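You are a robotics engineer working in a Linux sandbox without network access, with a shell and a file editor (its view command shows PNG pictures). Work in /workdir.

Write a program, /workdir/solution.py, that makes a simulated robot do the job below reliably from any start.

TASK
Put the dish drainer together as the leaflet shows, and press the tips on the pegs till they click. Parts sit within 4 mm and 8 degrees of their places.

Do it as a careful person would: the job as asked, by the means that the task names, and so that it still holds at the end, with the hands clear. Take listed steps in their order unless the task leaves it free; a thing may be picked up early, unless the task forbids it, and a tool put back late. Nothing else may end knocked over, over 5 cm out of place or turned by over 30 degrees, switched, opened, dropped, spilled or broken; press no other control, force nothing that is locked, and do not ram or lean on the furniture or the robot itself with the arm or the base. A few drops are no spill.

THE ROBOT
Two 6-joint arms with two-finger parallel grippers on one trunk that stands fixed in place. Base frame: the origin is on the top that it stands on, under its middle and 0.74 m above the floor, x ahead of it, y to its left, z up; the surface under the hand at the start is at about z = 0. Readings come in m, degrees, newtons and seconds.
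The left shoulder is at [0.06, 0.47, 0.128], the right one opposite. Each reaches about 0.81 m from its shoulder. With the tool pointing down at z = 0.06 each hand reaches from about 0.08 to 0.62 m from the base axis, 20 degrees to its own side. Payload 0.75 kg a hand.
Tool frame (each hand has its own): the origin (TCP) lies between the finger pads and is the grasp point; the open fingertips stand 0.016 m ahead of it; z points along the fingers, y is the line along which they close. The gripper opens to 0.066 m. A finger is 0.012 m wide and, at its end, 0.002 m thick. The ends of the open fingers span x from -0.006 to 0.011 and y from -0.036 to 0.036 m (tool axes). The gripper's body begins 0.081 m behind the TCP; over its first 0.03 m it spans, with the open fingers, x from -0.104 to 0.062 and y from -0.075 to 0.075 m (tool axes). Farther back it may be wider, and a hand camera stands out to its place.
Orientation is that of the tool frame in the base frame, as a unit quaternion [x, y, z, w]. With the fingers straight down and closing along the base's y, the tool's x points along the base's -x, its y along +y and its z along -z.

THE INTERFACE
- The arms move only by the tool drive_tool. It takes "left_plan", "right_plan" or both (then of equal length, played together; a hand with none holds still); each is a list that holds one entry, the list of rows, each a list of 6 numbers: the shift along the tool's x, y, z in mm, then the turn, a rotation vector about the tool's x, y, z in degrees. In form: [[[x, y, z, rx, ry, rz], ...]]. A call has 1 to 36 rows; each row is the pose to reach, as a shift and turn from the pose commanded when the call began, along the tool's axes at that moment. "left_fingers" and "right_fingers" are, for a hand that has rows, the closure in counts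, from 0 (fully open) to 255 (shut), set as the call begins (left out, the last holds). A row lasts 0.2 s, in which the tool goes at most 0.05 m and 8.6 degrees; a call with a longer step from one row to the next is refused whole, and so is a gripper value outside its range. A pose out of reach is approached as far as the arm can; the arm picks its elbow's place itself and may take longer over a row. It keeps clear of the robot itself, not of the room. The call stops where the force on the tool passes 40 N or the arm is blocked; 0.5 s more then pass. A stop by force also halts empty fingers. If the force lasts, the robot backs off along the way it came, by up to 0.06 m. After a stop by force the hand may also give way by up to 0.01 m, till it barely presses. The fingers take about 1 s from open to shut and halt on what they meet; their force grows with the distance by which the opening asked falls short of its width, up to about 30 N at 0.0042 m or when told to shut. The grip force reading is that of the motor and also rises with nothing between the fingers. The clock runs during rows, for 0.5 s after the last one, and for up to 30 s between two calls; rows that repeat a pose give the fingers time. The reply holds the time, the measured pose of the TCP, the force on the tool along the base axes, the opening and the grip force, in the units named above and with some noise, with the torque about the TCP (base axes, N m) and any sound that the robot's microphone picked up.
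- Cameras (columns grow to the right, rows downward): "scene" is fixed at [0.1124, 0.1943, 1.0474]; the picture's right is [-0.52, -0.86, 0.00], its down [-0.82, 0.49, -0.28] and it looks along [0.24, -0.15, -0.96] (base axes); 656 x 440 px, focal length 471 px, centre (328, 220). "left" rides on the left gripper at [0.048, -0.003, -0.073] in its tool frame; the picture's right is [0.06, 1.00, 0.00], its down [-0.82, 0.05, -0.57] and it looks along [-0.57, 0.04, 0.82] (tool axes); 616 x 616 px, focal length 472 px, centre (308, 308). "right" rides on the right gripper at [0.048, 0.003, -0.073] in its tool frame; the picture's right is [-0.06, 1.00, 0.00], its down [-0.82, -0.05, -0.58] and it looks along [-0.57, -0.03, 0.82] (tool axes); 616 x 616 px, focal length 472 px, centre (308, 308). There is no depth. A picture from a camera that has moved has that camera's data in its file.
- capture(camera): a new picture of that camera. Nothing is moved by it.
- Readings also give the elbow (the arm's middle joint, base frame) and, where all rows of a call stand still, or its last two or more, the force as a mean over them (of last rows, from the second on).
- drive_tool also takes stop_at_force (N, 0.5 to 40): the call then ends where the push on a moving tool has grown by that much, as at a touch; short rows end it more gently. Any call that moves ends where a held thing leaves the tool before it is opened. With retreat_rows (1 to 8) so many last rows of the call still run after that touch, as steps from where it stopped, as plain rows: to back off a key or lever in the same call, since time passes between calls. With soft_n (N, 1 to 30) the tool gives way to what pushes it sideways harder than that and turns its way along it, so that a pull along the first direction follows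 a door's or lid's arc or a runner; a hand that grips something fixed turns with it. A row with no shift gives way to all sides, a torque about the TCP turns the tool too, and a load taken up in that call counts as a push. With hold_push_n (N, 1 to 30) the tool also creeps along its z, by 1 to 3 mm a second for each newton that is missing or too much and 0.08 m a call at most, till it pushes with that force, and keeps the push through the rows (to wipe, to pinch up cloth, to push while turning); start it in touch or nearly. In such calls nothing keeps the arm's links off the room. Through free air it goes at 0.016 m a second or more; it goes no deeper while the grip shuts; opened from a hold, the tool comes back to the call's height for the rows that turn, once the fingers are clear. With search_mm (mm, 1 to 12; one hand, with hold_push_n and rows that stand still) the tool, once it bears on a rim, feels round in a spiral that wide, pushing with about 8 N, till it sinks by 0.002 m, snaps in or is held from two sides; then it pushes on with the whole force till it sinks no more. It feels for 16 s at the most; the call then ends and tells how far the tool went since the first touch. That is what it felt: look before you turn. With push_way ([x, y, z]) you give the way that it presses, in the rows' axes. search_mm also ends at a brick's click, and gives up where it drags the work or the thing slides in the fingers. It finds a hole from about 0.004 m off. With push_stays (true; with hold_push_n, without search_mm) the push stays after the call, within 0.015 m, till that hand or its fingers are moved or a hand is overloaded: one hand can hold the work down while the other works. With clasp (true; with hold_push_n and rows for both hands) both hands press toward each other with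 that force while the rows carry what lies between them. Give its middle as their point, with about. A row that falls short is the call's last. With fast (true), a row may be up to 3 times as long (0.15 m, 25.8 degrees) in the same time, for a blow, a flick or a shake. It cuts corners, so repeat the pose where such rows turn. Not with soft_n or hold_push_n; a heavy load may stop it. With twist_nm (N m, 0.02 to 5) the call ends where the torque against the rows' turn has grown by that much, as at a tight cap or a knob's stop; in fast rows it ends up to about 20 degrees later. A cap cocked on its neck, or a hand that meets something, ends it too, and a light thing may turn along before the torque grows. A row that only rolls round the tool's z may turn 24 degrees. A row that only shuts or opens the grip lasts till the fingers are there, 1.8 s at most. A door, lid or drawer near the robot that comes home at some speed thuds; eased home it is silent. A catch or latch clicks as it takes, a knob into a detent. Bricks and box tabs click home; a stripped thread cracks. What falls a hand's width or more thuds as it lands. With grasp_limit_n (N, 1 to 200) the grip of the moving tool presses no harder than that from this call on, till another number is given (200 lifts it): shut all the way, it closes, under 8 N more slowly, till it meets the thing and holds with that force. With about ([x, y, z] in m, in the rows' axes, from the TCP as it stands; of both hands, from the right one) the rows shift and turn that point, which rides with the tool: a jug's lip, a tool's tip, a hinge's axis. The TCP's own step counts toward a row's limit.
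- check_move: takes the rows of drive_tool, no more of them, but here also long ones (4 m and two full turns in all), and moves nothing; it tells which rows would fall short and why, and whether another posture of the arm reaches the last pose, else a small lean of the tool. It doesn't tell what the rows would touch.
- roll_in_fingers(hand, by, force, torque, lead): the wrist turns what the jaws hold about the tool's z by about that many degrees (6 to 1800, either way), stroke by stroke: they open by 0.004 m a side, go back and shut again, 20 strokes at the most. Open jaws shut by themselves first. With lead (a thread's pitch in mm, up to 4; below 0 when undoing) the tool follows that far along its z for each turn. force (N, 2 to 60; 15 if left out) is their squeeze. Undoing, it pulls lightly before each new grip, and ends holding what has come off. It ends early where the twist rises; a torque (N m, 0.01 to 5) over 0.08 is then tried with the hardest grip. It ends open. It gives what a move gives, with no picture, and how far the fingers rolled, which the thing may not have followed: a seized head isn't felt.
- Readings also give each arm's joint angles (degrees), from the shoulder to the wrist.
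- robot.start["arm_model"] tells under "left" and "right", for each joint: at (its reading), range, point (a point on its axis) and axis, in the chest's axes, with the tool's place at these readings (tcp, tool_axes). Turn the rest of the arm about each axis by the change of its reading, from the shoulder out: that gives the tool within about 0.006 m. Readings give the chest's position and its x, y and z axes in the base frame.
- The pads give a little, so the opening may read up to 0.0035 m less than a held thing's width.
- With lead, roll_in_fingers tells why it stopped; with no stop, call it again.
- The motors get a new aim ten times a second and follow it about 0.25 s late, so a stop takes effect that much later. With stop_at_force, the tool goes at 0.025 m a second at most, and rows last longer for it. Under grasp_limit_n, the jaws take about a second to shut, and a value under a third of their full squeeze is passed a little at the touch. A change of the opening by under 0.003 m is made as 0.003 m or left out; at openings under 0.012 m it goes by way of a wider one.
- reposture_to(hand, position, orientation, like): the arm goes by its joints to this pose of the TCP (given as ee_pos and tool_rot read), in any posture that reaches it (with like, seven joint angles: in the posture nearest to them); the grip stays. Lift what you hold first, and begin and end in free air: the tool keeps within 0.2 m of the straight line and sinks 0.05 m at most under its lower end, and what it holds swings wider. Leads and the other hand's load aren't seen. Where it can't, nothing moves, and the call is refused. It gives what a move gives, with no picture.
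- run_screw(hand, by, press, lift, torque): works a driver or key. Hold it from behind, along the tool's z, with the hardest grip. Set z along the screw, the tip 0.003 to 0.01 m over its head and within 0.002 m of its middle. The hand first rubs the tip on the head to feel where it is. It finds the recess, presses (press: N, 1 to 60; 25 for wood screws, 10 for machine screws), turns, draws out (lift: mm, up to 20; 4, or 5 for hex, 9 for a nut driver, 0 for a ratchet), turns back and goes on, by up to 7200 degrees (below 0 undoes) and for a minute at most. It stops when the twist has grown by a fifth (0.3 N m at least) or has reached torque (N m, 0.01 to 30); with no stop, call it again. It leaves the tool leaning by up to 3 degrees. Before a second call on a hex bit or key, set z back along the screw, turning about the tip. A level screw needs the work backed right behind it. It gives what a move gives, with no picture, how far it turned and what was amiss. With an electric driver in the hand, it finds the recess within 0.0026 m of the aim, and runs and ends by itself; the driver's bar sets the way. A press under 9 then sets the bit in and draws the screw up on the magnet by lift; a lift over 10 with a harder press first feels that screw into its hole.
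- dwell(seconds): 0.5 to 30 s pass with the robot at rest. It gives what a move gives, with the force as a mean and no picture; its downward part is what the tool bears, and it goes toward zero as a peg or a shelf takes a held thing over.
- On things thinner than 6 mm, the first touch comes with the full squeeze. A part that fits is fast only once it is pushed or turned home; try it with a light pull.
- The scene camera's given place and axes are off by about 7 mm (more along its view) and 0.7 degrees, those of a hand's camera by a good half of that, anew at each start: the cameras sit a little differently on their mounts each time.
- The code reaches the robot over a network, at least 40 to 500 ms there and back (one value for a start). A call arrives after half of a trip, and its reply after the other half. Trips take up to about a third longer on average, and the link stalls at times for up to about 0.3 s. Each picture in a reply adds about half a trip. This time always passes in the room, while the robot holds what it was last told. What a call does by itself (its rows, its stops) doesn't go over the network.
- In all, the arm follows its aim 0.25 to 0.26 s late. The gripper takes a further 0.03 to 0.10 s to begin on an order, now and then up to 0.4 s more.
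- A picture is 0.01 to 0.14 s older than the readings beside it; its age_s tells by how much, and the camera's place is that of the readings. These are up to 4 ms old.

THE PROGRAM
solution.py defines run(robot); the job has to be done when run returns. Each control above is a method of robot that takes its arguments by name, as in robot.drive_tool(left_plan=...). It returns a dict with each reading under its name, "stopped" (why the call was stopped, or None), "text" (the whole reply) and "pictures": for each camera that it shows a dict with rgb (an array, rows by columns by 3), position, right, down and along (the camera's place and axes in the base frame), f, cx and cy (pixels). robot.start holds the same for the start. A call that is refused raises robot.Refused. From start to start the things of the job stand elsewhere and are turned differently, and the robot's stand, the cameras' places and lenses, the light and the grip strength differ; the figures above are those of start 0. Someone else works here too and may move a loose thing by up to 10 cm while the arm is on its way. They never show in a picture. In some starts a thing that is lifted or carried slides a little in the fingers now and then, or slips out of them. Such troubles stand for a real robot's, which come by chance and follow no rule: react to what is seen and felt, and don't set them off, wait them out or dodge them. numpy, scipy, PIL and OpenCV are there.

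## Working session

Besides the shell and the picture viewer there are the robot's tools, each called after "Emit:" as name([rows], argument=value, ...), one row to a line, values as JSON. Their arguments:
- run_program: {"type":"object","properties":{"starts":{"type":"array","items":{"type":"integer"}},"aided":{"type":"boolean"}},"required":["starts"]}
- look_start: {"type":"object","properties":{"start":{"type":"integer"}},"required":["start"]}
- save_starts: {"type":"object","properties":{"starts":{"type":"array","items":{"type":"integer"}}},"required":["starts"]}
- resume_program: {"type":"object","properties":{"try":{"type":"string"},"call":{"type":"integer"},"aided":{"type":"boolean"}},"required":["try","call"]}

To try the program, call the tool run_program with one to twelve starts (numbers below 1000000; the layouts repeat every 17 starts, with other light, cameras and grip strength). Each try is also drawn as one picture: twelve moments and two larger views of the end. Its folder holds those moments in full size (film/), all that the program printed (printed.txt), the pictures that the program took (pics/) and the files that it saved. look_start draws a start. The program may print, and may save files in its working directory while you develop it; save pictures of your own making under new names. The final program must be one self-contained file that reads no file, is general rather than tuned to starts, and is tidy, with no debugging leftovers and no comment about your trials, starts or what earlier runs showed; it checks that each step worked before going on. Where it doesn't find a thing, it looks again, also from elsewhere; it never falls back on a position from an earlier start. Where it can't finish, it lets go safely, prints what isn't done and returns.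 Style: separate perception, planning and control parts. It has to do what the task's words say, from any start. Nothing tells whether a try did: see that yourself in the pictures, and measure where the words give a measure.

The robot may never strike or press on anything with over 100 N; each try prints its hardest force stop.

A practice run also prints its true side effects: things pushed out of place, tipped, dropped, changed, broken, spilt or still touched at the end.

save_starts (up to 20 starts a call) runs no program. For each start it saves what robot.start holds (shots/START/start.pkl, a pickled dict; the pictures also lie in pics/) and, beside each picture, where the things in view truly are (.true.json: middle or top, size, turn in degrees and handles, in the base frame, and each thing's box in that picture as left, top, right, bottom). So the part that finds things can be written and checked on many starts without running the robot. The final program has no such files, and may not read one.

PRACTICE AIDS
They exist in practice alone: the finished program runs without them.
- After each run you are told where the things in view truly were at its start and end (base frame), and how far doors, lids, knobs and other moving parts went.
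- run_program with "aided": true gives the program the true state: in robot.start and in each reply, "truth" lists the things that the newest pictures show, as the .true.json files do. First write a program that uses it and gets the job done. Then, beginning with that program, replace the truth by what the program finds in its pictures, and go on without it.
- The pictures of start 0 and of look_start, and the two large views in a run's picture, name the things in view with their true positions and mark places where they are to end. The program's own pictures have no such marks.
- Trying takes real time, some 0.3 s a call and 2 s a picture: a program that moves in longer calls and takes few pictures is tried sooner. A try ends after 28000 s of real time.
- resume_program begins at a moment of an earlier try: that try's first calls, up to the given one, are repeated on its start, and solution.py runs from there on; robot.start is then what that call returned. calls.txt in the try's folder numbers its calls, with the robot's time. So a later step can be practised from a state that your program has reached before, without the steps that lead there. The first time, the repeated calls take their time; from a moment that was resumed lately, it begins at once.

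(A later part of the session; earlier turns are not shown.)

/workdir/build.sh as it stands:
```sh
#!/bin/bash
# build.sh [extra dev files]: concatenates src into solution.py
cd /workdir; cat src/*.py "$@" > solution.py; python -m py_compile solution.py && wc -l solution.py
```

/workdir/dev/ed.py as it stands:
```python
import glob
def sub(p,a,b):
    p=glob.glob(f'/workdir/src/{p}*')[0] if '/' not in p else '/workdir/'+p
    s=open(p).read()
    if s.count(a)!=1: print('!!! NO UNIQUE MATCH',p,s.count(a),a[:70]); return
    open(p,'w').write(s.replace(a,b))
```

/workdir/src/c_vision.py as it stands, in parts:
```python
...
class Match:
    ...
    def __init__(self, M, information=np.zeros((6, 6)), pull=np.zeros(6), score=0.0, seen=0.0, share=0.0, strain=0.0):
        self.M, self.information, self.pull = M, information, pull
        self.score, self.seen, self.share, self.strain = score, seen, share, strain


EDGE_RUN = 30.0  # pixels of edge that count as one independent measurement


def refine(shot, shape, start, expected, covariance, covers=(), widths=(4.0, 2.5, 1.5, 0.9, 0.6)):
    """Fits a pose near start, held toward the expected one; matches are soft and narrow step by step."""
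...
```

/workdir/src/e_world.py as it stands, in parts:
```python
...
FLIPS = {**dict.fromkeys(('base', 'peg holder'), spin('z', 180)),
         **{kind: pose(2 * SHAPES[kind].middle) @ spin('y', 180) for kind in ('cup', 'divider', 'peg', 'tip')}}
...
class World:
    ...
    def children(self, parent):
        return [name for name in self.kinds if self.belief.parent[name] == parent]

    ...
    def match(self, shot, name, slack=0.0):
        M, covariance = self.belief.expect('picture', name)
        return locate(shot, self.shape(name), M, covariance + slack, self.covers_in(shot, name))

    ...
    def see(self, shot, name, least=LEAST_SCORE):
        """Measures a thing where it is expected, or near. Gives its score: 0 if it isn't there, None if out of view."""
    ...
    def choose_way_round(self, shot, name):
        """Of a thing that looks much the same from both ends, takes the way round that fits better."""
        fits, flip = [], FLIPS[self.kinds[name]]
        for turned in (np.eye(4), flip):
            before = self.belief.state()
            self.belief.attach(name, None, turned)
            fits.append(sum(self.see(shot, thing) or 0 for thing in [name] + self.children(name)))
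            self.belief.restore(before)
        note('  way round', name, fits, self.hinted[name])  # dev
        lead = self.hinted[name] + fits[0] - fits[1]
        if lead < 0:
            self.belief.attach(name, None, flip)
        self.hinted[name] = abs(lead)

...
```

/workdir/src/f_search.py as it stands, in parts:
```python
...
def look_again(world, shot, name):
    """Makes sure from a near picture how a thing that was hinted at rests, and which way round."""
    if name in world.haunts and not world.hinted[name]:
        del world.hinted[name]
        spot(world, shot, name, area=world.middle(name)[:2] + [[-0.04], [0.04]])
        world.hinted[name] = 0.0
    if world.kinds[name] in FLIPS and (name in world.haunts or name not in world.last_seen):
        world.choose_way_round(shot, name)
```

```bash
cd /workdir/dev && python see.py 028_start1 108 111 109 -k 0.7 && cp ../v/a.png ../v/b.png && python see.py 028_start1 108 111 109 -k 0.7 -n && python -c "
import cv2,numpy as np
a=cv2.imread('/workdir/v/a.png');b=cv2.imread('/workdir/v/b.png');cv2.imwrite('/workdir/v/a.png',np.vstack([a,b]))"
```

```text
(no output)
```

View /workdir/v/a.png

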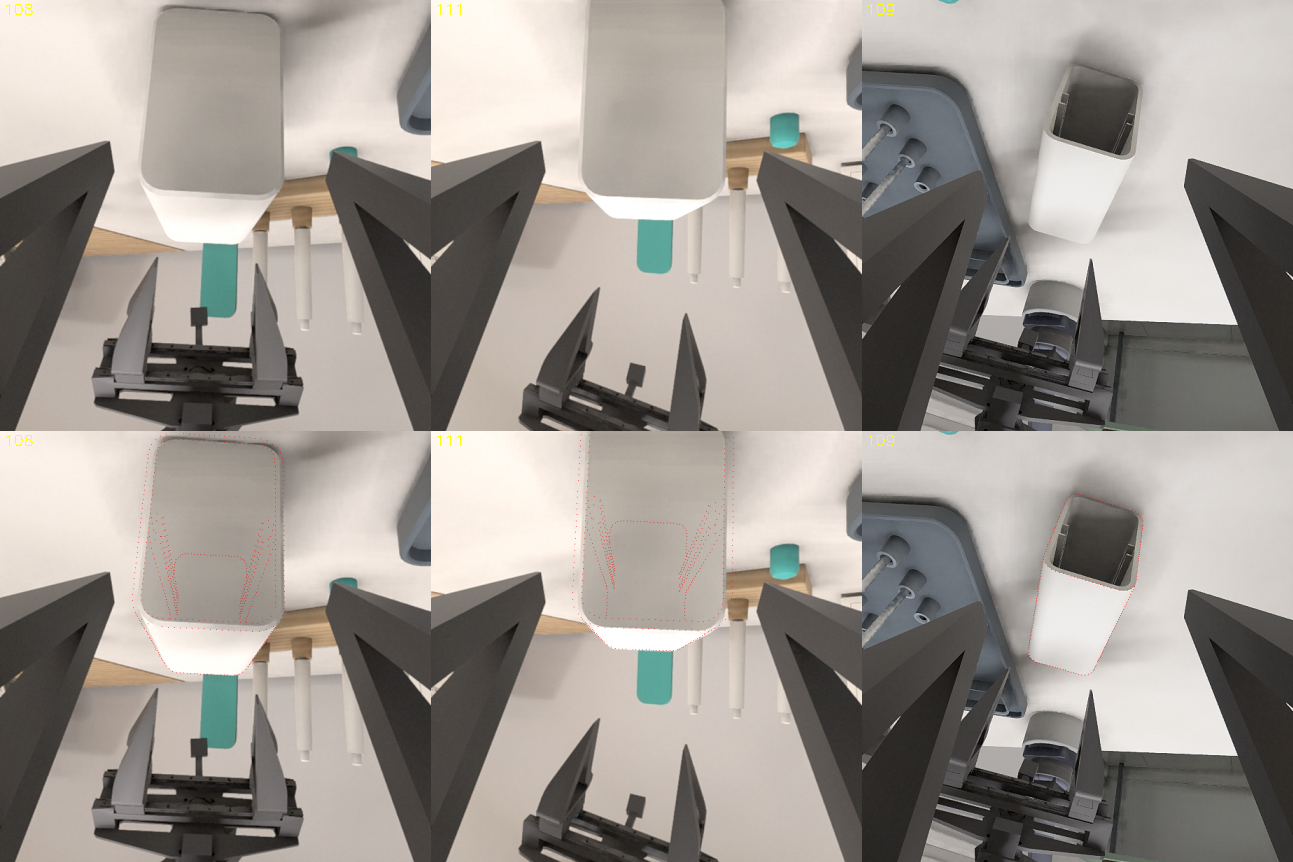

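```bash
cd /workdir && grep -n "way round" runs/028_start*/log.txt runs/027*/log.txt | cut -c1-170 | head -50; grep -n "cup" runs/028_start1/log.txt | head -20 | cut -c1-200; diff old/c6a/f_search.py src/f_search.py | head -5; ls old old/c6a; grep -n "choose_way_round" -B3 -A3 old/c6a/j_scout.py
```

```text
runs/028_start1/log.txt:6:  way round base [0.3993935779781428, 0.22996617384174178] 0.0
runs/028_start1/log.txt:14:  way round base [0.662137242127091, 0.4348690778434223] 0.169427404136401
runs/028_start1/log.txt:75:  way round peg holder [1.6187904039016627, 0.9229854861039191] 0.0
runs/028_start1/log.txt:93:  way round peg holder [3.106510921695672, 0.7080393364236738] 0.6958049177977437
runs/028_start1/log.txt:112:  way round peg holder [3.149774617909598, 0.5175504421678685] 3.0942765030697417
runs/028_start1/log.txt:118:  way round cup [0.7519463318432769, 0.7456087316576974] 0.0
runs/028_start1/log.txt:123:  way round cup [0.6909882767381801, 0.7285894498543565] 0.006337600185579495
runs/028_start1/log.txt:128:  way round tip 1 [0.7561752597697744, 0.49657398351368365] 0.0
runs/028_start1/log.txt:133:  way round tip 1 [0.741059428481765, 0.4620251483081626] 0.25960127625609075
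runs/028_start1/log.txt:138:  way round tip 2 [0.7920674507310574, 0.4550198873227435] 0.0
runs/028_start1/log.txt:143:  way round tip 2 [0.7460847337966863, 0.4701232077234175] 0.33704756340831393
runs/028_start1/log.txt:149:  way round tip 3 [0.802664498789412, 0.4100167151036869] 0.0
runs/028_start1/log.txt:154:  way round tip 3 [0.8018637408651601, 0.4542634653454491] 0.3926477836857251
runs/028_start1/log.txt:696:  way round divider [0.7764203248729282, 0.6036740618741812] 0.0
runs/028_start1/log.txt:701:  way round divider [0.8475125242779219, 0.6826002891371078] 0.17274626299874707
runs/028_start1/log.txt:706:  way round divider [0.840186028897991, 0.6968856416117335] 0.33765849813956106
runs/028_start1/log.txt:948:  way round tip 3 [0.6956180500281606, 0.5486495906997224] 0.0
runs/028_start1/log.txt:953:  way round tip 3 [0.7301177171261009, 0.45204454921559545] 0.14696845932843816
runs/028_start1/log.txt:959:  way round tip 3 [0.7110338191828729, 0.4482271689372717] 0.42504162723894356
runs/028_start1/log.txt:1051:  way round tip 2 [0.7102412968729843, 0.4843006703874462] 0.0
runs/028_start1/log.txt:1056:  way round tip 2 [0.5353346494254948, 0.5027766648946975] 0.22594062648553814
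runs/028_start1/log.txt:1061:  way round tip 2 [0.6276947996976593, 0.5020328930693773] 0.2584986110163354
runs/028_start2/log.txt:5:  way round base [0.6701518772829486, 0.27430076539608234] 0.0
runs/028_start2/log.txt:11:  way round base [0.7237378765959599, 0.41569330773271657] 0.3958511118868662
runs/028_start2/log.txt:55:  way round peg holder [2.6619646212309647, 0.4512835935775638] 0.0
runs/028_start2/log.txt:72:  way round peg holder [2.6775671948793267, 1.3524973636020319] 2.210681027653401
runs/028_start2/log.txt:78:  way round cup [0.6684001891351171, 0.5742547459351969] 0.0
runs/028_start2/log.txt:84:  way round cup [0.6393172464698785, 0.5921009602004237] 0.09414544319992024
runs/028_start2/log.txt:89:  way round tip 1 [0.7394429607303498, 0.4684301643489217] 0.0
runs/028_start2/log.txt:94:  way round tip 1 [0.7102947500007559, 0.4541349576744836] 0.27101279638142806
runs/028_start2/log.txt:99:  way round tip 2 [0.7173546377664319, 0.47661218789512916] 0.0
runs/028_start2/log.txt:105:  way round tip 2 [0.6944638621825602, 0.43989944566334505] 0.24074244987130278
runs/028_start2/log.txt:110:  way round tip 3 [0.7015037664482214, 0.4719648431958689] 0.0
runs/028_start2/log.txt:115:  way round tip 3 [0.736743384713921, 0.45172268672462623] 0.22953892325235253
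runs/028_start2/log.txt:502:  way round divider [0.4977521508197299, 0.4662298322249012] 0.0
runs/028_start2/log.txt:509:  way round divider [0, 0] 0.03152231859482868
runs/028_start2/log.txt:516:  way round divider [0.4423751290639542, 0.3010091911853302] 0.03152231859482868
runs/028_start2/log.txt:524:  way round divider [0, 0] 0.17288825647345268
runs/028_start2/log.txt:531:  way round divider [0, 0] 0.17288825647345268
runs/028_start2/log.txt:551:  way round divider [0.7862456484849822, 0.6378817471345518] 0.0
runs/028_start2/log.txt:556:  way round divider [0.8166838159327154, 0.6389773422721274] 0.14836390135043043
runs/028_start2/log.txt:561:  way round divider [0.8440106101613694, 0.6882992876101164] 0.32607037501101843
runs/028_start2/log.txt:700:  way round peg 2 [0, 0.24866520358731445] 0.0
runs/028_start2/log.txt:707:  way round peg 2 [0.2269554496225649, 0.2244963540537677] 0.24866520358731445
runs/028_start2/log.txt:727:  way round peg 2 [0.7181813364535482, 0.5164795577485919] 0.0
runs/028_start2/log.txt:734:  way round peg 2 [0, 0] 0.2017017787049563
runs/028_start2/log.txt:741:  way round peg 2 [0, 0] 0.2017017787049563
runs/028_start2/log.txt:761:  way round peg 2 [0.5902586405657675, 0.5347385504012548] 0.0
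runs/028_start2/log.txt:768:  way round peg 2 [0.4004251446799941, 0] 0.05552009016451265
runs/028_start2/log.txt:776:  way round peg 2 [0, 0] 0.4559452348445068
41:     search 15 scene cup 0 0.44/0.72(133,76,44|161,0) 0.42/1.00(258,-341,44|122,0) 0.35/0.57(472,-177,44|-0,0)
116:     pic 24 right cup score 0.75 seen 1967 share 1.00 strain 5.6 [-5.17  3.52 -1.39] [-0.2  -0.17 -0.92]
117:     pic 24 right cup score 0.75 seen 847 share 1.00 strain 2.7 [5.54 3.69 0.65] [ 0.18 -0.11  0.91]
118:  way round cup [0.7519463318432769, 0.7456087316576974] 0.0
119:     pic 24 right cup score 0.75 seen 1967 share 1.00 strain 5.6 [-5.17  3.52 -1.39] [-0.2  -0.17 -0.92]
120:  check cup [0.7519463318432769]
121:     pic 25 right cup score 0.69 seen 1848 share 1.00 strain 0.2 [-0.    0.25 -0.03] [ 0.01 -0.02 -0.  ]
122:     pic 25 right cup score 0.73 seen 779 share 1.00 strain 0.6 [ 0.09  0.26 -0.13] [-0.01 -0.06 -0.01]
123:  way round cup [0.6909882767381801, 0.7285894498543565] 0.006337600185579495
124:     pic 25 right cup score 0.73 seen 779 share 1.00 strain 0.6 [ 0.09  0.26 -0.13] [-0.01 -0.06 -0.01]
125:  check cup [0.7285894498543565]
174:     pic 33 scene cup score 0.56 seen 180 share 0.97 strain 2.1 [-1.58 -2.45  1.56] [ 0.1  -0.1   0.11]
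241:     pic 51 scene cup score 0.67 seen 108 share 0.70 strain 1.1 [-0.25 -2.66  0.57] [ 0.06 -0.01 -0.01]
254:     pic 53 scene cup score 0.61 seen 198 share 1.00 strain 1.9 [-0.63 -1.91  0.94] [ 0.07 -0.03  0.01]
385:     pic 75 scene cup score 0.59 seen 198 share 1.00 strain 1.8 [-0.63 -1.64  0.88] [ 0.07 -0.02  0.01]
394:     pic 76 scene cup score 0.60 seen 198 share 1.00 strain 1.7 [-0.64 -1.66  0.89] [ 0.07 -0.02  0.01]
403:     pic 77 scene cup score 0.59 seen 198 share 1.00 strain 1.8 [-0.63 -1.67  0.9 ] [ 0.07 -0.02  0.01]
414:     pic 78 scene cup score 0.59 seen 198 share 1.00 strain 1.7 [-0.65 -1.68  0.9 ] [ 0.07 -0.03  0.01]
430:     pic 80 scene cup score 0.59 seen 198 share 1.00 strain 1.7 [-0.61 -1.7   0.89] [ 0.07 -0.02  0.01]
497:     pic 91 scene cup score 0.69 seen 48 share 0.13 strain 1.8 [-1.69  3.31  0.56] [-0.01 -0.06  0.08]
29,32c29,48
< 
< STANDING = {'leaflet': Rest('leaflet', yaws=(-135, -45)), 'base': Rest('base'), 'peg holder': Rest('peg holder'),
<             'hoop holder': Rest('hoop holder', yaws=(0, 180)), 'cup': Rest('cup', yaws=(0, 180)),
<             'tip': Rest('tip', yaws=(0, 0))}
old:
a1_geometry.py
a2_linkage.py
b_shapes.py
c4a
c5a
c6a
c_vision.py
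d_belief.py
e_world.py
f_search.py
g_planner.py
h_grasps.py
i_arm.py
j_job.py
j_job_stale.py

old/c6a:
a1_geometry.py
a2_linkage.py
b_shapes.py
c_vision.py
d_belief.py
e_world.py
f_search.py
g_planner.py
h_grasps.py
i_arm.py
j_scout.py
k_handle.py
l_job.py
101-            shot = self.crew.view(side, name, spread(5, 3), distances=(near, near + farther), elevations=(lowest, 80))
102-            if shot is not None:
103-                if name in ('base', 'peg holder') and name in world.hinted and name not in world.last_seen:
104:                    world.choose_way_round(shot, name)
105-                scores.append(world.see_chain(shot, name, SURE_SCORE - 0.06 * len(scores)))
106-                if scores[-1] or scores.count(0.0) == 2:
107-                    break
```

```bash
cd /workdir/dev && cat > /tmp/e.py <<'EOF'
from ed import sub
sub('c_', '''        self.score, self.seen, self.share, self.strain = score, seen, share, strain
''', '''        self.score, self.seen, self.share, self.strain = score, seen, share, strain

    @property
    def evidence(self):
        """The pixels of edge that were found beyond what clutter gives by chance."""
        return self.seen * (self.score - 0.25)
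''')
sub('e_', '''            fits.append(sum(self.see(shot, thing) or 0 for thing in [name] + self.children(name)))
''', '''            self.see(shot, name)
            fits.append(sum(self.match(shot, thing).evidence for thing in [name] + self.children(name)))
''')
sub('f_', '''    if world.kinds[name] in FLIPS and (name in world.haunts or name not in world.last_seen):
''', '''    if world.kinds[name] in FLIPS and (name in world.haunts or name in ('base', 'peg holder') and name not in world.last_seen):
''')
EOF
PYTHONPATH=. python /tmp/e.py; cd ..; ./build.sh dev/harness.py
```

```text
2637 solution.py
```

Emit:
run_program(starts=[29,30,31,32,33,34,35,36,37,38,39,40])

```text
start 29: the program ran to its end; ended at 988 s after 477 calls; force stops 0; side effects: none; picture: runs/029_start29/film.png
truly, at the start (base frame, m): drainer base middle [0.369, 0.048, 0.017], turned 85.0 degrees; tall plate hoop middle [0.282, 0.35, 0.072], turned -77.0 degrees; tall plate hoop middle [0.3, 0.273, 0.072], turned -77.0 degrees; low plate hoop middle [0.273, 0.389, 0.054], turned -77.0 degrees; low plate hoop middle [0.291, 0.312, 0.054], turned -77.0 degrees; glass peg middle [0.437, -0.176, 0.077], turned -92.0 degrees; glass peg middle [0.435, -0.221, 0.077], turned -92.0 degrees; glass peg middle [0.433, -0.266, 0.077], turned -92.0 degrees; cutlery cup middle [0.444, -0.44, 0.045], turned -7.0 degrees; cup divider middle [0.431, -0.315, 0.074], turned -92.0 degrees; peg tip middle [0.656, -0.241, 0.011], turned 179.0 degrees; peg tip middle [0.296, -0.42, 0.011], turned 91.0 degrees; peg tip middle [0.243, -0.38, 0.011], turned -120.0 degrees; peg holder middle [0.434, -0.251, 0.021], turned -92.0 degrees; drainer leaflet middle [0.648, 0.043, 0.133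], turned -87.0 degrees; hoop holder middle [0.286, 0.331, 0.021], turned -77.0 degrees
truly, at the end (base frame, m): drainer base middle [0.369, 0.048, 0.017], turned 85.0 degrees; tall plate hoop middle [0.361, -0.044, 0.068], turned 85.0 degrees; tall plate hoop middle [0.358, -0.079, 0.068], turned -95.0 degrees; low plate hoop middle [0.363, -0.011, 0.05], turned -95.0 degrees; low plate hoop middle [0.366, 0.02, 0.05], turned -95.0 degrees; glass peg middle [0.421, 0.073, 0.073], turned -48.0 degrees; glass peg middle [0.322, 0.082, 0.073], turned -52.0 degrees; glass peg middle [0.433, 0.152, 0.073], turned -140.0 degrees; cutlery cup middle [0.341, 0.156, 0.059], turned 85.0 degrees; cup divider middle [0.342, 0.156, 0.074], turned -95.0 degrees; peg tip middle [0.421, 0.073, 0.133], turned -155.0 degrees; peg tip middle [0.322, 0.082, 0.133], turned -19.0 degrees; peg tip middle [0.433, 0.152, 0.133], turned -35.0 degrees; hoop holder middle [0.287, 0.331, 0.021], turned -76.0 degrees; peg holder middle [0.433, -0.252, 0.021], turned -93.0 degrees

start 30: the program ran to its end; ended at 931 s after 485 calls; force stops 0; side effects: none; picture: runs/029_start30/film.png
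truly, at the start (base frame, m): drainer base middle [0.223, 0.057, 0.017], turned -90.0 degrees; tall plate hoop middle [0.303, 0.354, 0.072], turned -120.0 degrees; tall plate hoop middle [0.263, 0.285, 0.072], turned -120.0 degrees; low plate hoop middle [0.323, 0.389, 0.054], turned -120.0 degrees; low plate hoop middle [0.283, 0.319, 0.054], turned -120.0 degrees; glass peg middle [0.295, -0.177, 0.077], turned -53.0 degrees; glass peg middle [0.322, -0.213, 0.077], turned -53.0 degrees; glass peg middle [0.349, -0.249, 0.077], turned -53.0 degrees; cutlery cup middle [0.285, -0.47, 0.045], turned -84.0 degrees; cup divider middle [0.379, -0.288, 0.074], turned -53.0 degrees; peg tip middle [0.213, -0.189, 0.011], turned 1.0 degrees; peg tip middle [0.387, -0.028, 0.011], turned -101.0 degrees; peg tip middle [0.27, -0.378, 0.011], turned 69.0 degrees; drainer leaflet middle [0.535, 0.113, 0.133], turned -89.0 degrees; peg holder middle [0.34, -0.237, 0.021], turned -53.0 degrees; hoop holder middle [0.293, 0.337, 0.021], turned -120.0 degrees
truly, at the end (base frame, m): drainer base middle [0.223, 0.057, 0.017], turned -90.0 degrees; tall plate hoop middle [0.222, 0.182, 0.068], turned -90.0 degrees; tall plate hoop middle [0.223, 0.149, 0.068], turned -89.0 degrees; low plate hoop middle [0.222, 0.116, 0.05], turned -89.0 degrees; low plate hoop middle [0.223, 0.083, 0.05], turned -90.0 degrees; glass peg middle [0.174, 0.027, 0.073], turned -74.0 degrees; glass peg middle [0.169, -0.054, 0.073], turned -31.0 degrees; glass peg middle [0.273, 0.027, 0.073], turned -59.0 degrees; cutlery cup middle [0.262, -0.047, 0.059], turned -90.0 degrees; cup divider middle [0.262, -0.047, 0.074], turned 90.0 degrees; peg tip middle [0.174, 0.027, 0.133], turned 47.0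 degrees; peg tip middle [0.273, 0.027, 0.133], turned -86.0 degrees; peg tip middle [0.169, -0.054, 0.133], turned 114.0 degrees; hoop holder middle [0.292, 0.338, 0.021], turned -120.0 degrees; peg holder middle [0.339, -0.237, 0.021], turned -52.0 degrees

start 31: the program ran to its end; ended at 876 s after 444 calls; force stops 0; side effects: none; picture: runs/029_start31/film.png
truly, at the start (base frame, m): drainer base middle [0.312, 0.019, 0.017], turned 15.0 degrees; tall plate hoop middle [0.224, 0.33, 0.072], turned -67.0 degrees; tall plate hoop middle [0.255, 0.256, 0.072], turned -67.0 degrees; low plate hoop middle [0.209, 0.367, 0.054], turned -67.0 degrees; low plate hoop middle [0.24, 0.293, 0.054], turned -67.0 degrees; glass peg middle [0.376, -0.215, 0.077], turned -96.0 degrees; glass peg middle [0.371, -0.26, 0.077], turned -96.0 degrees; glass peg middle [0.367, -0.305, 0.077], turned -96.0 degrees; cutlery cup middle [0.131, -0.241, 0.045], turned -118.0 degrees; cup divider middle [0.362, -0.353, 0.074], turned -96.0 degrees; peg tip middle [0.283, -0.207, 0.011], turned -34.0 degrees; peg tip middle [0.1, -0.339, 0.011], turned 100.0 degrees; peg tip middle [0.588, -0.286, 0.011], turned -14.0 degrees; peg holder middle [0.368, -0.29, 0.021], turned -96.0 degrees; drainer leaflet middle [0.625, -0.025, 0.133], turned -90.0 degrees; hoop holder middle [0.232, 0.311, 0.021], turned -67.0 degrees
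truly, at the end (base frame, m): drainer base middle [0.312, 0.019, 0.017], turned 15.0 degrees; tall plate hoop middle [0.224, -0.005, 0.068], turned -165.0 degrees; tall plate hoop middle [0.192, -0.014, 0.068], turned -165.0 degrees; low plate hoop middle [0.288, 0.012, 0.05], turned -165.0 degrees; low plate hoop middle [0.255, 0.004, 0.05], turned -165.0 degrees; glass peg middle [0.355, -0.021, 0.073], turned -73.0 degrees; glass peg middle [0.433, -0.005, 0.073], turned -75.0 degrees; glass peg middle [0.328, 0.076, 0.073], turned -75.0 degrees; cutlery cup middle [0.404, 0.083, 0.059], turned 17.0 degrees; cup divider middle [0.404, 0.084, 0.074], turned -163.0 degrees; peg tip middle [0.355, -0.021, 0.133], turned -16.0 degrees; peg tip middle [0.328, 0.076, 0.133], turned -128.0 degrees; peg tip middle [0.433, -0.005, 0.133], turned -29.0 degrees; peg holder middle [0.368, -0.29, 0.021], turned -95.0 degrees; hoop holder middle [0.231, 0.312, 0.021], turned -67.0 degrees; carbon cartridge middle [0.35, -0.795, 0.056], turned -90.0 degrees

start 32: the program ran to its end; ended at 865 s after 492 calls; force stops 0; side effects: none; picture: runs/029_start32/film.png
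truly, at the start (base frame, m): drainer base middle [0.412, 0.041, 0.017], turned 83.0 degrees; tall plate hoop middle [0.311, 0.355, 0.072], turned -89.0 degrees; tall plate hoop middle [0.313, 0.275, 0.072], turned -89.0 degrees; low plate hoop middle [0.311, 0.395, 0.054], turned -89.0 degrees; low plate hoop middle [0.312, 0.315, 0.054], turned -89.0 degrees; glass peg middle [0.444, -0.177, 0.077], turned -84.0 degrees; glass peg middle [0.449, -0.222, 0.077], turned -84.0 degrees; glass peg middle [0.454, -0.266, 0.077], turned -84.0 degrees; cutlery cup middle [0.255, -0.41, 0.045], turned 88.0 degrees; cup divider middle [0.459, -0.315, 0.074], turned -84.0 degrees; peg tip middle [0.248, 0.068, 0.011], turned -179.0 degrees; peg tip middle [0.338, -0.222, 0.011], turned -11.0 degrees; peg tip middle [0.227, -0.316, 0.011], turned -17.0 degrees; peg holder middle [0.452, -0.252, 0.021], turned -84.0 degrees; hoop holder middle [0.312, 0.335, 0.021], turned -89.0 degrees; drainer leaflet middle [0.653, 0.017, 0.133], turned -89.0 degrees
truly, at the end (base frame, m): drainer base middle [0.412, 0.041, 0.017], turned 83.0 degrees; tall plate hoop middle [0.395, -0.086, 0.068], turned -97.0 degrees; tall plate hoop middle [0.4, -0.053, 0.068], turned -97.0 degrees; low plate hoop middle [0.405, -0.017, 0.05], turned -97.0 degrees; low plate hoop middle [0.409, 0.016, 0.05], turned -97.0 degrees; glass peg middle [0.466, 0.065, 0.073], turned -96.0 degrees; glass peg middle [0.366, 0.077, 0.073], turned -64.0 degrees; glass peg middle [0.48, 0.143, 0.073], turned -112.0 degrees; cutlery cup middle [0.388, 0.151, 0.059], turned 83.0 degrees; cup divider middle [0.388, 0.151, 0.074], turned -97.0 degrees; peg tip middle [0.466, 0.065, 0.133], turned -141.0 degrees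; peg tip middle [0.366, 0.077, 0.133], turned -120.0 degrees; peg tip middle [0.48, 0.143, 0.133], turned 51.0 degrees; hoop holder middle [0.312, 0.334, 0.021], turned -89.0 degrees; peg holder middle [0.452, -0.252, 0.021], turned -84.0 degrees; carbon cartridge middle [0.4, -0.745, 0.056], turned -90.0 degrees

start 33: the program ran to its end; ended at 726 s after 430 calls; force stops 0; side effects: none; picture: runs/029_start33/film.png
truly, at the start (base frame, m): drainer base middle [0.225, 0.026, 0.017], turned -98.0 degrees; tall plate hoop middle [0.417, 0.334, 0.072], turned -127.0 degrees; tall plate hoop middle [0.369, 0.27, 0.072], turned -127.0 degrees; low plate hoop middle [0.441, 0.366, 0.054], turned -127.0 degrees; glass peg middle [0.44, -0.165, 0.077], turned -90.0 degrees; glass peg middle [0.44, -0.21, 0.077], turned -90.0 degrees; glass peg middle [0.44, -0.255, 0.077], turned -90.0 degrees; cutlery cup middle [0.395, -0.406, 0.045], turned -63.0 degrees; cup divider middle [0.44, -0.304, 0.074], turned -90.0 degrees; peg tip middle [0.516, -0.295, 0.011], turned 75.0 degrees; peg tip middle [0.304, -0.23, 0.011], turned -19.0 degrees; peg tip middle [0.405, 0.049, 0.011], turned -24.0 degrees; carbon cartridge middle [0.4, -0.745, 0.056], turned -90.0 degrees; sediment cartridge middle [0.38, -0.815, 0.056], turned -90.0 degrees; mineral cartridge middle [0.36, -0.885, 0.056], turned -90.0 degrees; hoop holder middle [0.405, 0.318, 0.021], turned -127.0 degrees
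truly, at the end (base frame, m): drainer base middle [0.225, 0.026, 0.017], turned -98.0 degrees; tall plate hoop middle [0.238, 0.119, 0.068], turned -98.0 degrees; tall plate hoop middle [0.243, 0.15, 0.068], turned -98.0 degrees; low plate hoop middle [0.229, 0.052, 0.05], turned -98.0 degrees; low plate hoop middle [0.233, 0.085, 0.05], turned -98.0 degrees; glass peg middle [0.171, 0.004, 0.073], turned -64.0 degrees; glass peg middle [0.155, -0.075, 0.073], turned -68.0 degrees; glass peg middle [0.27, -0.011, 0.073], turned -54.0 degrees; cutlery cup middle [0.248, -0.084, 0.059], turned -98.0 degrees; cup divider middle [0.248, -0.084, 0.074], turned -98.0 degrees; peg tip middle [0.27, -0.011, 0.133], turned 130.0 degrees; peg tip middle [0.155, -0.075, 0.133], turned 18.0 degrees; peg tip middle [0.171, 0.004, 0.133], turned -47.0 degrees; hoop holder middle [0.404, 0.318, 0.021], turned -127.0 degrees; peg holder middle [0.441, -0.24, 0.021], turned -90.0 degrees

start 34: the program ran to its end; ended at 740 s after 422 calls; force stops 0; side effects: none; picture: runs/029_start34/film.png
truly, at the start (base frame, m): drainer base middle [0.345, 0.037, 0.017], turned -157.0 degrees; tall plate hoop middle [0.42, 0.382, 0.072], turned -116.0 degrees; tall plate hoop middle [0.384, 0.31, 0.072], turned -116.0 degrees; low plate hoop middle [0.438, 0.418, 0.054], turned -116.0 degrees; low plate hoop middle [0.402, 0.346, 0.054], turned -116.0 degrees; glass peg middle [0.407, -0.178, 0.077], turned -85.0 degrees; glass peg middle [0.41, -0.223, 0.077], turned -85.0 degrees; glass peg middle [0.414, -0.268, 0.077], turned -85.0 degrees; cutlery cup middle [0.247, -0.42, 0.045], turned 122.0 degrees; cup divider middle [0.418, -0.317, 0.074],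 turned -85.0 degrees; peg tip middle [0.147, -0.214, 0.011], turned -70.0 degrees; peg tip middle [0.323, -0.193, 0.011], turned 118.0 degrees; peg tip middle [0.53, -0.335, 0.011], turned 127.0 degrees; peg holder middle [0.413, -0.253, 0.021], turned -85.0 degrees; drainer leaflet middle [0.671, 0.061, 0.133], turned -91.0 degrees; hoop holder middle [0.411, 0.364, 0.021], turned -116.0 degrees
truly, at the end (base frame, m): drainer base middle [0.345, 0.037, 0.017], turned -157.0 degrees; tall plate hoop middle [0.427, 0.072, 0.068], turned -157.0 degrees; tall plate hoop middle [0.46, 0.086, 0.068], turned -157.0 degrees; low plate hoop middle [0.399, 0.06, 0.05], turned -157.0 degrees; low plate hoop middle [0.369, 0.047, 0.05], turned -157.0 degrees; glass peg middle [0.337, -0.021, 0.073], turned -52.0 degrees; glass peg middle [0.298, 0.071, 0.073], turned -67.0 degrees; glass peg middle [0.222, 0.045, 0.073], turned -53.0 degrees; cutlery cup middle [0.263, -0.039, 0.059], turned -156.0 degrees; cup divider middle [0.263, -0.039, 0.074], turned -154.0 degrees; peg tip middle [0.222, 0.045, 0.133], turned -78.0 degrees; peg tip middle [0.298, 0.071, 0.133], turned 170.0 degrees; peg tip middle [0.337, -0.021, 0.133], turned 179.0 degrees; hoop holder middle [0.409, 0.365, 0.021], turned -117.0 degrees; peg holder middle [0.411, -0.254, 0.021], turned -85.0 degrees; carbon cartridge middle [0.4, -0.745, 0.056], turned -90.0 degrees

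start 35: the program ran to its end; ended at 910 s after 459 calls; force stops 0; side effects: none; picture: runs/029_start35/film.png
truly, at the start (base frame, m): drainer base middle [0.241, 0.068, 0.017], turned 162.0 degrees; tall plate hoop middle [0.453, 0.335, 0.072], turned -89.0 degrees; tall plate hoop middle [0.455, 0.255, 0.072], turned -89.0 degrees; glass peg middle [0.487, -0.121, 0.077], turned -91.0 degrees; glass peg middle [0.486, -0.166, 0.077], turned -91.0 degrees; glass peg middle [0.485, -0.211, 0.077], turned -91.0 degrees; cutlery cup middle [0.261, -0.344, 0.045], turned 122.0 degrees; cup divider middle [0.484, -0.26, 0.074], turned -91.0 degrees; peg tip middle [0.262, -0.472, 0.011], turned 91.0 degrees; peg tip middle [0.41, -0.11, 0.011], turned -75.0 degrees; peg tip middle [0.426, -0.423, 0.011], turned -1.0 degrees; peg holder middle [0.485, -0.196, 0.021], turned -91.0 degrees; drainer leaflet middle [0.648, 0.141, 0.133], turned -84.0 degrees; hoop holder middle [0.453, 0.315, 0.021], turned -89.0 degrees
truly, at the end (base frame, m): drainer base middle [0.241, 0.068, 0.017], turned 162.0 degrees; tall plate hoop middle [0.362, 0.028, 0.068], turned 162.0 degrees; tall plate hoop middle [0.329, 0.039, 0.068], turned 162.0 degrees; low plate hoop middle [0.297, 0.049, 0.05], turned 162.0 degrees; low plate hoop middle [0.265, 0.059, 0.05], turned 162.0 degrees; glass peg middle [0.197, 0.03, 0.073], turned -51.0 degrees; glass peg middle [0.228, 0.125, 0.073], turned -38.0 degrees; glass peg middle [0.154, 0.155, 0.073], turned -38.0 degrees; cutlery cup middle [0.13, 0.064, 0.059], turned 162.0 degrees; cup divider middle [0.13, 0.064, 0.074], turned -18.0 degrees; peg tip middle [0.197, 0.03, 0.133], turned 54.0 degrees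; peg tip middle [0.228, 0.125, 0.133], turned -79.0 degrees; peg tip middle [0.154, 0.155, 0.133], turned -125.0 degrees; hoop holder middle [0.453, 0.315, 0.021], turned -89.0 degrees; carbon cartridge middle [0.4, -0.745, 0.056], turned -90.0 degrees; peg holder middle [0.486, -0.196, 0.021], turned -92.0 degrees

start 36: the program ran to its end; ended at 556 s after 247 calls; force stops 0; side effects: none; picture: runs/029_start36/film.png
truly, at the start (base frame, m): drainer base middle [0.249, 0.063, 0.017], turned 11.0 degrees; tall plate hoop middle [0.327, 0.381, 0.072], turned -96.0 degrees; tall plate hoop middle [0.319, 0.302, 0.072], turned -96.0 degrees; low plate hoop middle [0.332, 0.421, 0.054], turned -96.0 degrees; low plate hoop middle [0.323, 0.341, 0.054], turned -96.0 degrees; glass peg middle [0.457, -0.128, 0.077], turned -90.0 degrees; glass peg middle [0.457, -0.173, 0.077], turned -90.0 degrees; glass peg middle [0.456, -0.218, 0.077], turned -90.0 degrees; cutlery cup middle [0.335, -0.384, 0.045], turned -79.0 degrees; cup divider middle [0.456, -0.267, 0.074], turned -90.0 degrees; peg tip middle [0.291, -0.264, 0.011], turned 83.0 degrees; peg tip middle [0.304, -0.137, 0.011], turned -143.0 degrees; peg tip middle [0.317, -0.225, 0.011], turned 72.0 degrees; carbon cartridge middle [0.4, -0.745, 0.056], turned -90.0 degrees; sediment cartridge middle [0.38, -0.815, 0.056], turned -90.0 degrees; mineral cartridge middle [0.36, -0.885, 0.056], turned -90.0 degrees
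truly, at the end (base frame, m): drainer base middle [0.249, 0.063, 0.017], turned 11.0 degrees; tall plate hoop middle [0.129, 0.039, 0.068], turned -169.0 degrees; tall plate hoop middle [0.159, 0.045, 0.068], turned -169.0 degrees; low plate hoop middle [0.224, 0.057, 0.05], turned -169.0 degrees; low plate hoop middle [0.191, 0.052, 0.05], turned -169.0 degrees; glass peg middle [0.457, -0.128, 0.077], turned -90.0 degrees; glass peg middle [0.457, -0.173, 0.077], turned -90.0 degrees; glass peg middle [0.456, -0.218, 0.077], turned -90.0 degrees; cutlery cup middle [0.295, -0.435, 0.045], turned -79.0 degrees; cup divider middle [0.456, -0.267, 0.074], turned -90.0 degrees; peg tip middle [0.291, -0.264, 0.011], turned 83.0 degrees; peg tip middle [0.304, -0.137, 0.011], turned -143.0 degrees; peg tip middle [0.317, -0.225, 0.011], turned 72.0 degrees; hoop holder middle [0.323, 0.362, 0.021], turned -97.0 degrees; peg holder middle [0.456, -0.203, 0.021], turned -90.0 degrees
Setback: the cup isn't where it was.
Setback: no hand can bring the cup to its place.
Setback: no hand can bring the cup to its place.
Setback: no hand can bring the cup to its place.
Setback: no hand can bring the cup to its place.
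Setback: no hand can bring the cup to its place.
Setback: no hand can bring the cup to its place.
Setback: no hand can bring the cup to its place.
Setback: no hand can bring the cup to its place.
Setback: no hand can bring the cup to its place.
Given up: no hand can bring the cup to its place
Not fitted: ['cup', 'tip 1', 'tip 2', 'tip 3', 'peg 1', 'peg 2', 'peg 3', 'divider']

start 37: the program ran to its end; ended at 1376 s after 969 calls; force stops 1, the hardest at 40 N; side effects: none; picture: runs/029_start37/film.png
truly, at the start (base frame, m): drainer base middle [0.302, -0.012, 0.017], turned -90.0 degrees; tall plate hoop middle [0.316, 0.274, 0.072], turned -109.0 degrees; low plate hoop middle [0.355, 0.387, 0.054], turned -109.0 degrees; low plate hoop middle [0.329, 0.312, 0.054], turned -109.0 degrees; glass peg middle [0.504, -0.176, 0.077], turned -88.0 degrees; glass peg middle [0.506, -0.221, 0.077], turned -88.0 degrees; glass peg middle [0.508, -0.266, 0.077], turned -88.0 degrees; cutlery cup middle [0.214, -0.391, 0.045], turned 32.0 degrees; cup divider middle [0.51, -0.315, 0.074], turned -88.0 degrees; peg tip middle [0.417, -0.386, 0.011], turned 167.0 degrees; peg tip middle [0.379, -0.5, 0.011], turned -91.0 degrees; peg tip middle [0.37, -0.232, 0.011], turned -178.0 degrees; drainer leaflet middle [0.597, 0.099, 0.133], turned -99.0 degrees; hoop holder middle [0.335, 0.331, 0.021], turned -109.0 degrees; peg holder middle [0.507, -0.251, 0.021], turned -88.0 degrees
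truly, at the end (base frame, m): drainer base middle [0.302, -0.012, 0.017], turned -90.0 degrees; tall plate hoop middle [0.301, 0.113, 0.068], turned -90.0 degrees; tall plate hoop middle [0.301, 0.08, 0.068], turned -90.0 degrees; low plate hoop middle [0.302, 0.047, 0.05], turned -90.0 degrees; low plate hoop middle [0.302, 0.014, 0.05], turned -90.0 degrees; glass peg middle [0.352, -0.042, 0.073], turned -60.0 degrees; glass peg middle [0.252, -0.043, 0.073], turned -80.0 degrees; glass peg middle [0.247, -0.123, 0.073], turned -56.0 degrees; cutlery cup middle [0.341, -0.117, 0.059], turned 89.0 degrees; cup divider middle [0.341, -0.116, 0.074], turned -91.0 degrees; peg tip middle [0.352, -0.042, 0.133], turned -60.0 degrees; peg tip middle [0.238, -0.148, 0.024], turned -26.0 degrees; peg tip middle [0.252, -0.043, 0.134], turned -166.0 degrees; hoop holder middle [0.332, 0.332, 0.021], turned -110.0 degrees; peg holder middle [0.505, -0.252, 0.021], turned -88.0 degrees; carbon cartridge middle [0.4, -0.795, 0.056], turned -90.0 degrees
Setback: the tip 1 doesn't click.
Setback: the tip 1 doesn't click.
Setback: the tip 1 doesn't click.
Setback: the tip 1 doesn't click.
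Setback: the tip 1 doesn't click.
Setback: the tip 1 doesn't click.
Setback: the right arm stopped: stopped in row 2 (right hand): the force on the tool passed its limit at 40 N (the readings are from after the stop); the commanded pose is now the measured one.
Setback: the tip 1 doesn't click.
Setback: the tip 1 doesn't click.
Setback: the tip 1 isn't where it was.
Given up: the tip 1 isn't where it was
Not fitted: ['tip 1']

start 38: the program ran to its end; ended at 752 s after 435 calls; force stops 0; side effects: none; picture: runs/029_start38/film.png
truly, at the start (base frame, m): drainer base middle [0.263, -0.002, 0.017], turned 91.0 degrees; tall plate hoop middle [0.269, 0.294, 0.072], turned -108.0 degrees; tall plate hoop middle [0.245, 0.218, 0.072], turned -108.0 degrees; low plate hoop middle [0.281, 0.332, 0.054], turned -108.0 degrees; low plate hoop middle [0.257, 0.256, 0.054], turned -108.0 degrees; glass peg middle [0.374, -0.239, 0.077], turned -99.0 degrees; glass peg middle [0.367, -0.283, 0.077], turned -99.0 degrees; glass peg middle [0.359, -0.327, 0.077], turned -99.0 degrees; cutlery cup middle [0.477, -0.245, 0.045], turned 38.0 degrees; cup divider middle [0.352, -0.376, 0.074], turned -99.0 degrees; peg tip middle [0.198, -0.354, 0.011], turned -60.0 degrees; peg tip middle [0.447, -0.108, 0.011], turned -84.0 degrees; peg tip middle [0.401, -0.137, 0.011], turned 165.0 degrees; drainer leaflet middle [0.595, 0.096, 0.133], turned -84.0 degrees; peg holder middle [0.362, -0.313, 0.021], turned -99.0 degrees; hoop holder middle [0.263, 0.275, 0.021], turned -108.0 degrees
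truly, at the end (base frame, m): drainer base middle [0.263, -0.002, 0.017], turned 91.0 degrees; tall plate hoop middle [0.266, -0.127, 0.068], turned 91.0 degrees; tall plate hoop middle [0.265, -0.097, 0.068], turned -89.0 degrees; low plate hoop middle [0.264, -0.061, 0.05], turned -89.0 degrees; low plate hoop middle [0.263, -0.028, 0.05], turned -89.0 degrees; glass peg middle [0.212, 0.027, 0.073], turned -73.0 degrees; glass peg middle [0.312, 0.03, 0.073], turned -74.0 degrees; glass peg middle [0.315, 0.109, 0.073], turned -58.0 degrees; cutlery cup middle [0.222, 0.103, 0.059], turned 91.0 degrees; cup divider middle [0.222, 0.104, 0.074], turned -89.0 degrees; peg tip middle [0.315, 0.109, 0.133], turned 167.0 degrees; peg tip middle [0.312, 0.03, 0.133], turned -72.0 degrees; peg tip middle [0.212, 0.027, 0.133], turned 106.0 degrees; peg holder middle [0.36, -0.312, 0.021], turned -99.0 degrees; hoop holder middle [0.261, 0.276, 0.021], turned -108.0 degrees

start 39: the program ran to its end; ended at 863 s after 459 calls; force stops 0; side effects: none; picture: runs/029_start39/film.png
truly, at the start (base frame, m): drainer base middle [0.226, -0.033, 0.017], turned -178.0 degrees; tall plate hoop middle [0.285, 0.231, 0.072], turned -66.0 degrees; tall plate hoop middle [0.318, 0.158, 0.072], turned -66.0 degrees; low plate hoop middle [0.269, 0.268, 0.054], turned -66.0 degrees; low plate hoop middle [0.302, 0.195, 0.054], turned -66.0 degrees; glass peg middle [0.435, -0.265, 0.077], turned -103.0 degrees; glass peg middle [0.426, -0.309, 0.077], turned -103.0 degrees; glass peg middle [0.416, -0.353, 0.077], turned -103.0 degrees; cutlery cup middle [0.322, -0.558, 0.045], turned -9.0 degrees; cup divider middle [0.405, -0.401, 0.074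], turned -103.0 degrees; peg tip middle [0.316, -0.289, 0.011], turned -2.0 degrees; peg tip middle [0.632, -0.236, 0.011], turned 9.0 degrees; peg tip middle [0.227, -0.219, 0.011], turned -77.0 degrees; hoop holder middle [0.293, 0.213, 0.021], turned -66.0 degrees; drainer leaflet middle [0.598, 0.05, 0.133], turned -110.0 degrees; peg holder middle [0.419, -0.339, 0.021], turned -103.0 degrees
truly, at the end (base frame, m): drainer base middle [0.226, -0.033, 0.017], turned -178.0 degrees; tall plate hoop middle [0.351, -0.029, 0.068], turned -178.0 degrees; tall plate hoop middle [0.317, -0.03, 0.068], turned -178.0 degrees; low plate hoop middle [0.285, -0.031, 0.05], turned -178.0 degrees; low plate hoop middle [0.252, -0.033, 0.05], turned -178.0 degrees; glass peg middle [0.114, 0.018, 0.073], turned -58.0 degrees; glass peg middle [0.194, 0.015, 0.073], turned -73.0 degrees; glass peg middle [0.197, -0.084, 0.073], turned -61.0 degrees; cutlery cup middle [0.122, -0.074, 0.059], turned -177.0 degrees; cup divider middle [0.122, -0.074, 0.074], turned -177.0 degrees; peg tip middle [0.194, 0.015, 0.133], turned 38.0 degrees; peg tip middle [0.114, 0.018, 0.133], turned 86.0 degrees; peg tip middle [0.197, -0.084, 0.133], turned -61.0 degrees; peg holder middle [0.418, -0.339, 0.021], turned -102.0 degrees; hoop holder middle [0.293, 0.213, 0.021], turned -66.0 degrees
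Setback: the tip 2 isn't where it was.

start 40: the program ran to its end; ended at 1111 s after 550 calls; force stops 0; side effects: none; picture: runs/029_start40/film.png
truly, at the start (base frame, m): drainer base middle [0.263, 0.06, 0.017], turned 151.0 degrees; tall plate hoop middle [0.293, 0.362, 0.072], turned -120.0 degrees; tall plate hoop middle [0.253, 0.292, 0.072], turned -120.0 degrees; low plate hoop middle [0.313, 0.396, 0.054], turned -120.0 degrees; low plate hoop middle [0.273, 0.327, 0.054], turned -120.0 degrees; glass peg middle [0.399, -0.164, 0.077], turned -103.0 degrees; glass peg middle [0.388, -0.207, 0.077], turned -103.0 degrees; glass peg middle [0.378, -0.251, 0.077], turned -103.0 degrees; cutlery cup middle [0.469, -0.432, 0.045], turned -70.0 degrees; cup divider middle [0.367, -0.299, 0.074], turned -103.0 degrees; peg tip middle [0.509, -0.012, 0.011], turned -175.0 degrees; peg tip middle [0.574, -0.219, 0.011], turned -6.0 degrees; peg tip middle [0.197, -0.171, 0.011], turned -137.0 degrees; peg holder middle [0.382, -0.236, 0.021], turned -103.0 degrees; hoop holder middle [0.283, 0.344, 0.021], turned -120.0 degrees; drainer leaflet middle [0.647, 0.041, 0.133], turned -89.0 degrees
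truly, at the end (base frame, m): drainer base middle [0.263, 0.06, 0.017], turned 151.0 degrees; tall plate hoop middle [0.373, -0.002, 0.068], turned 151.0 degrees; tall plate hoop middle [0.343, 0.015, 0.068], turned 151.0 degrees; low plate hoop middle [0.314, 0.031, 0.05], turned 151.0 degrees; low plate hoop middle [0.286, 0.048, 0.05], turned 151.0 degrees; glass peg middle [0.213, 0.031, 0.073], turned -73.0 degrees; glass peg middle [0.261, 0.118, 0.073], turned -60.0 degrees; glass peg middle [0.193, 0.162, 0.073], turned -51.0 degrees; cutlery cup middle [0.153, 0.079, 0.059], turned -29.0 degrees; cup divider middle [0.152, 0.079, 0.074], turned -29.0 degrees; peg tip middle [0.193, 0.162, 0.133], turned 179.0 degrees; peg tip middle [0.261, 0.118, 0.133], turned 30.0 degrees; peg tip middle [0.213, 0.031, 0.133], turned -121.0 degrees; hoop holder middle [0.281, 0.345, 0.021], turned -120.0 degrees; peg holder middle [0.382, -0.237, 0.021], turned -104.0 degrees
Setback: the tip 3 isn't where it was.
```

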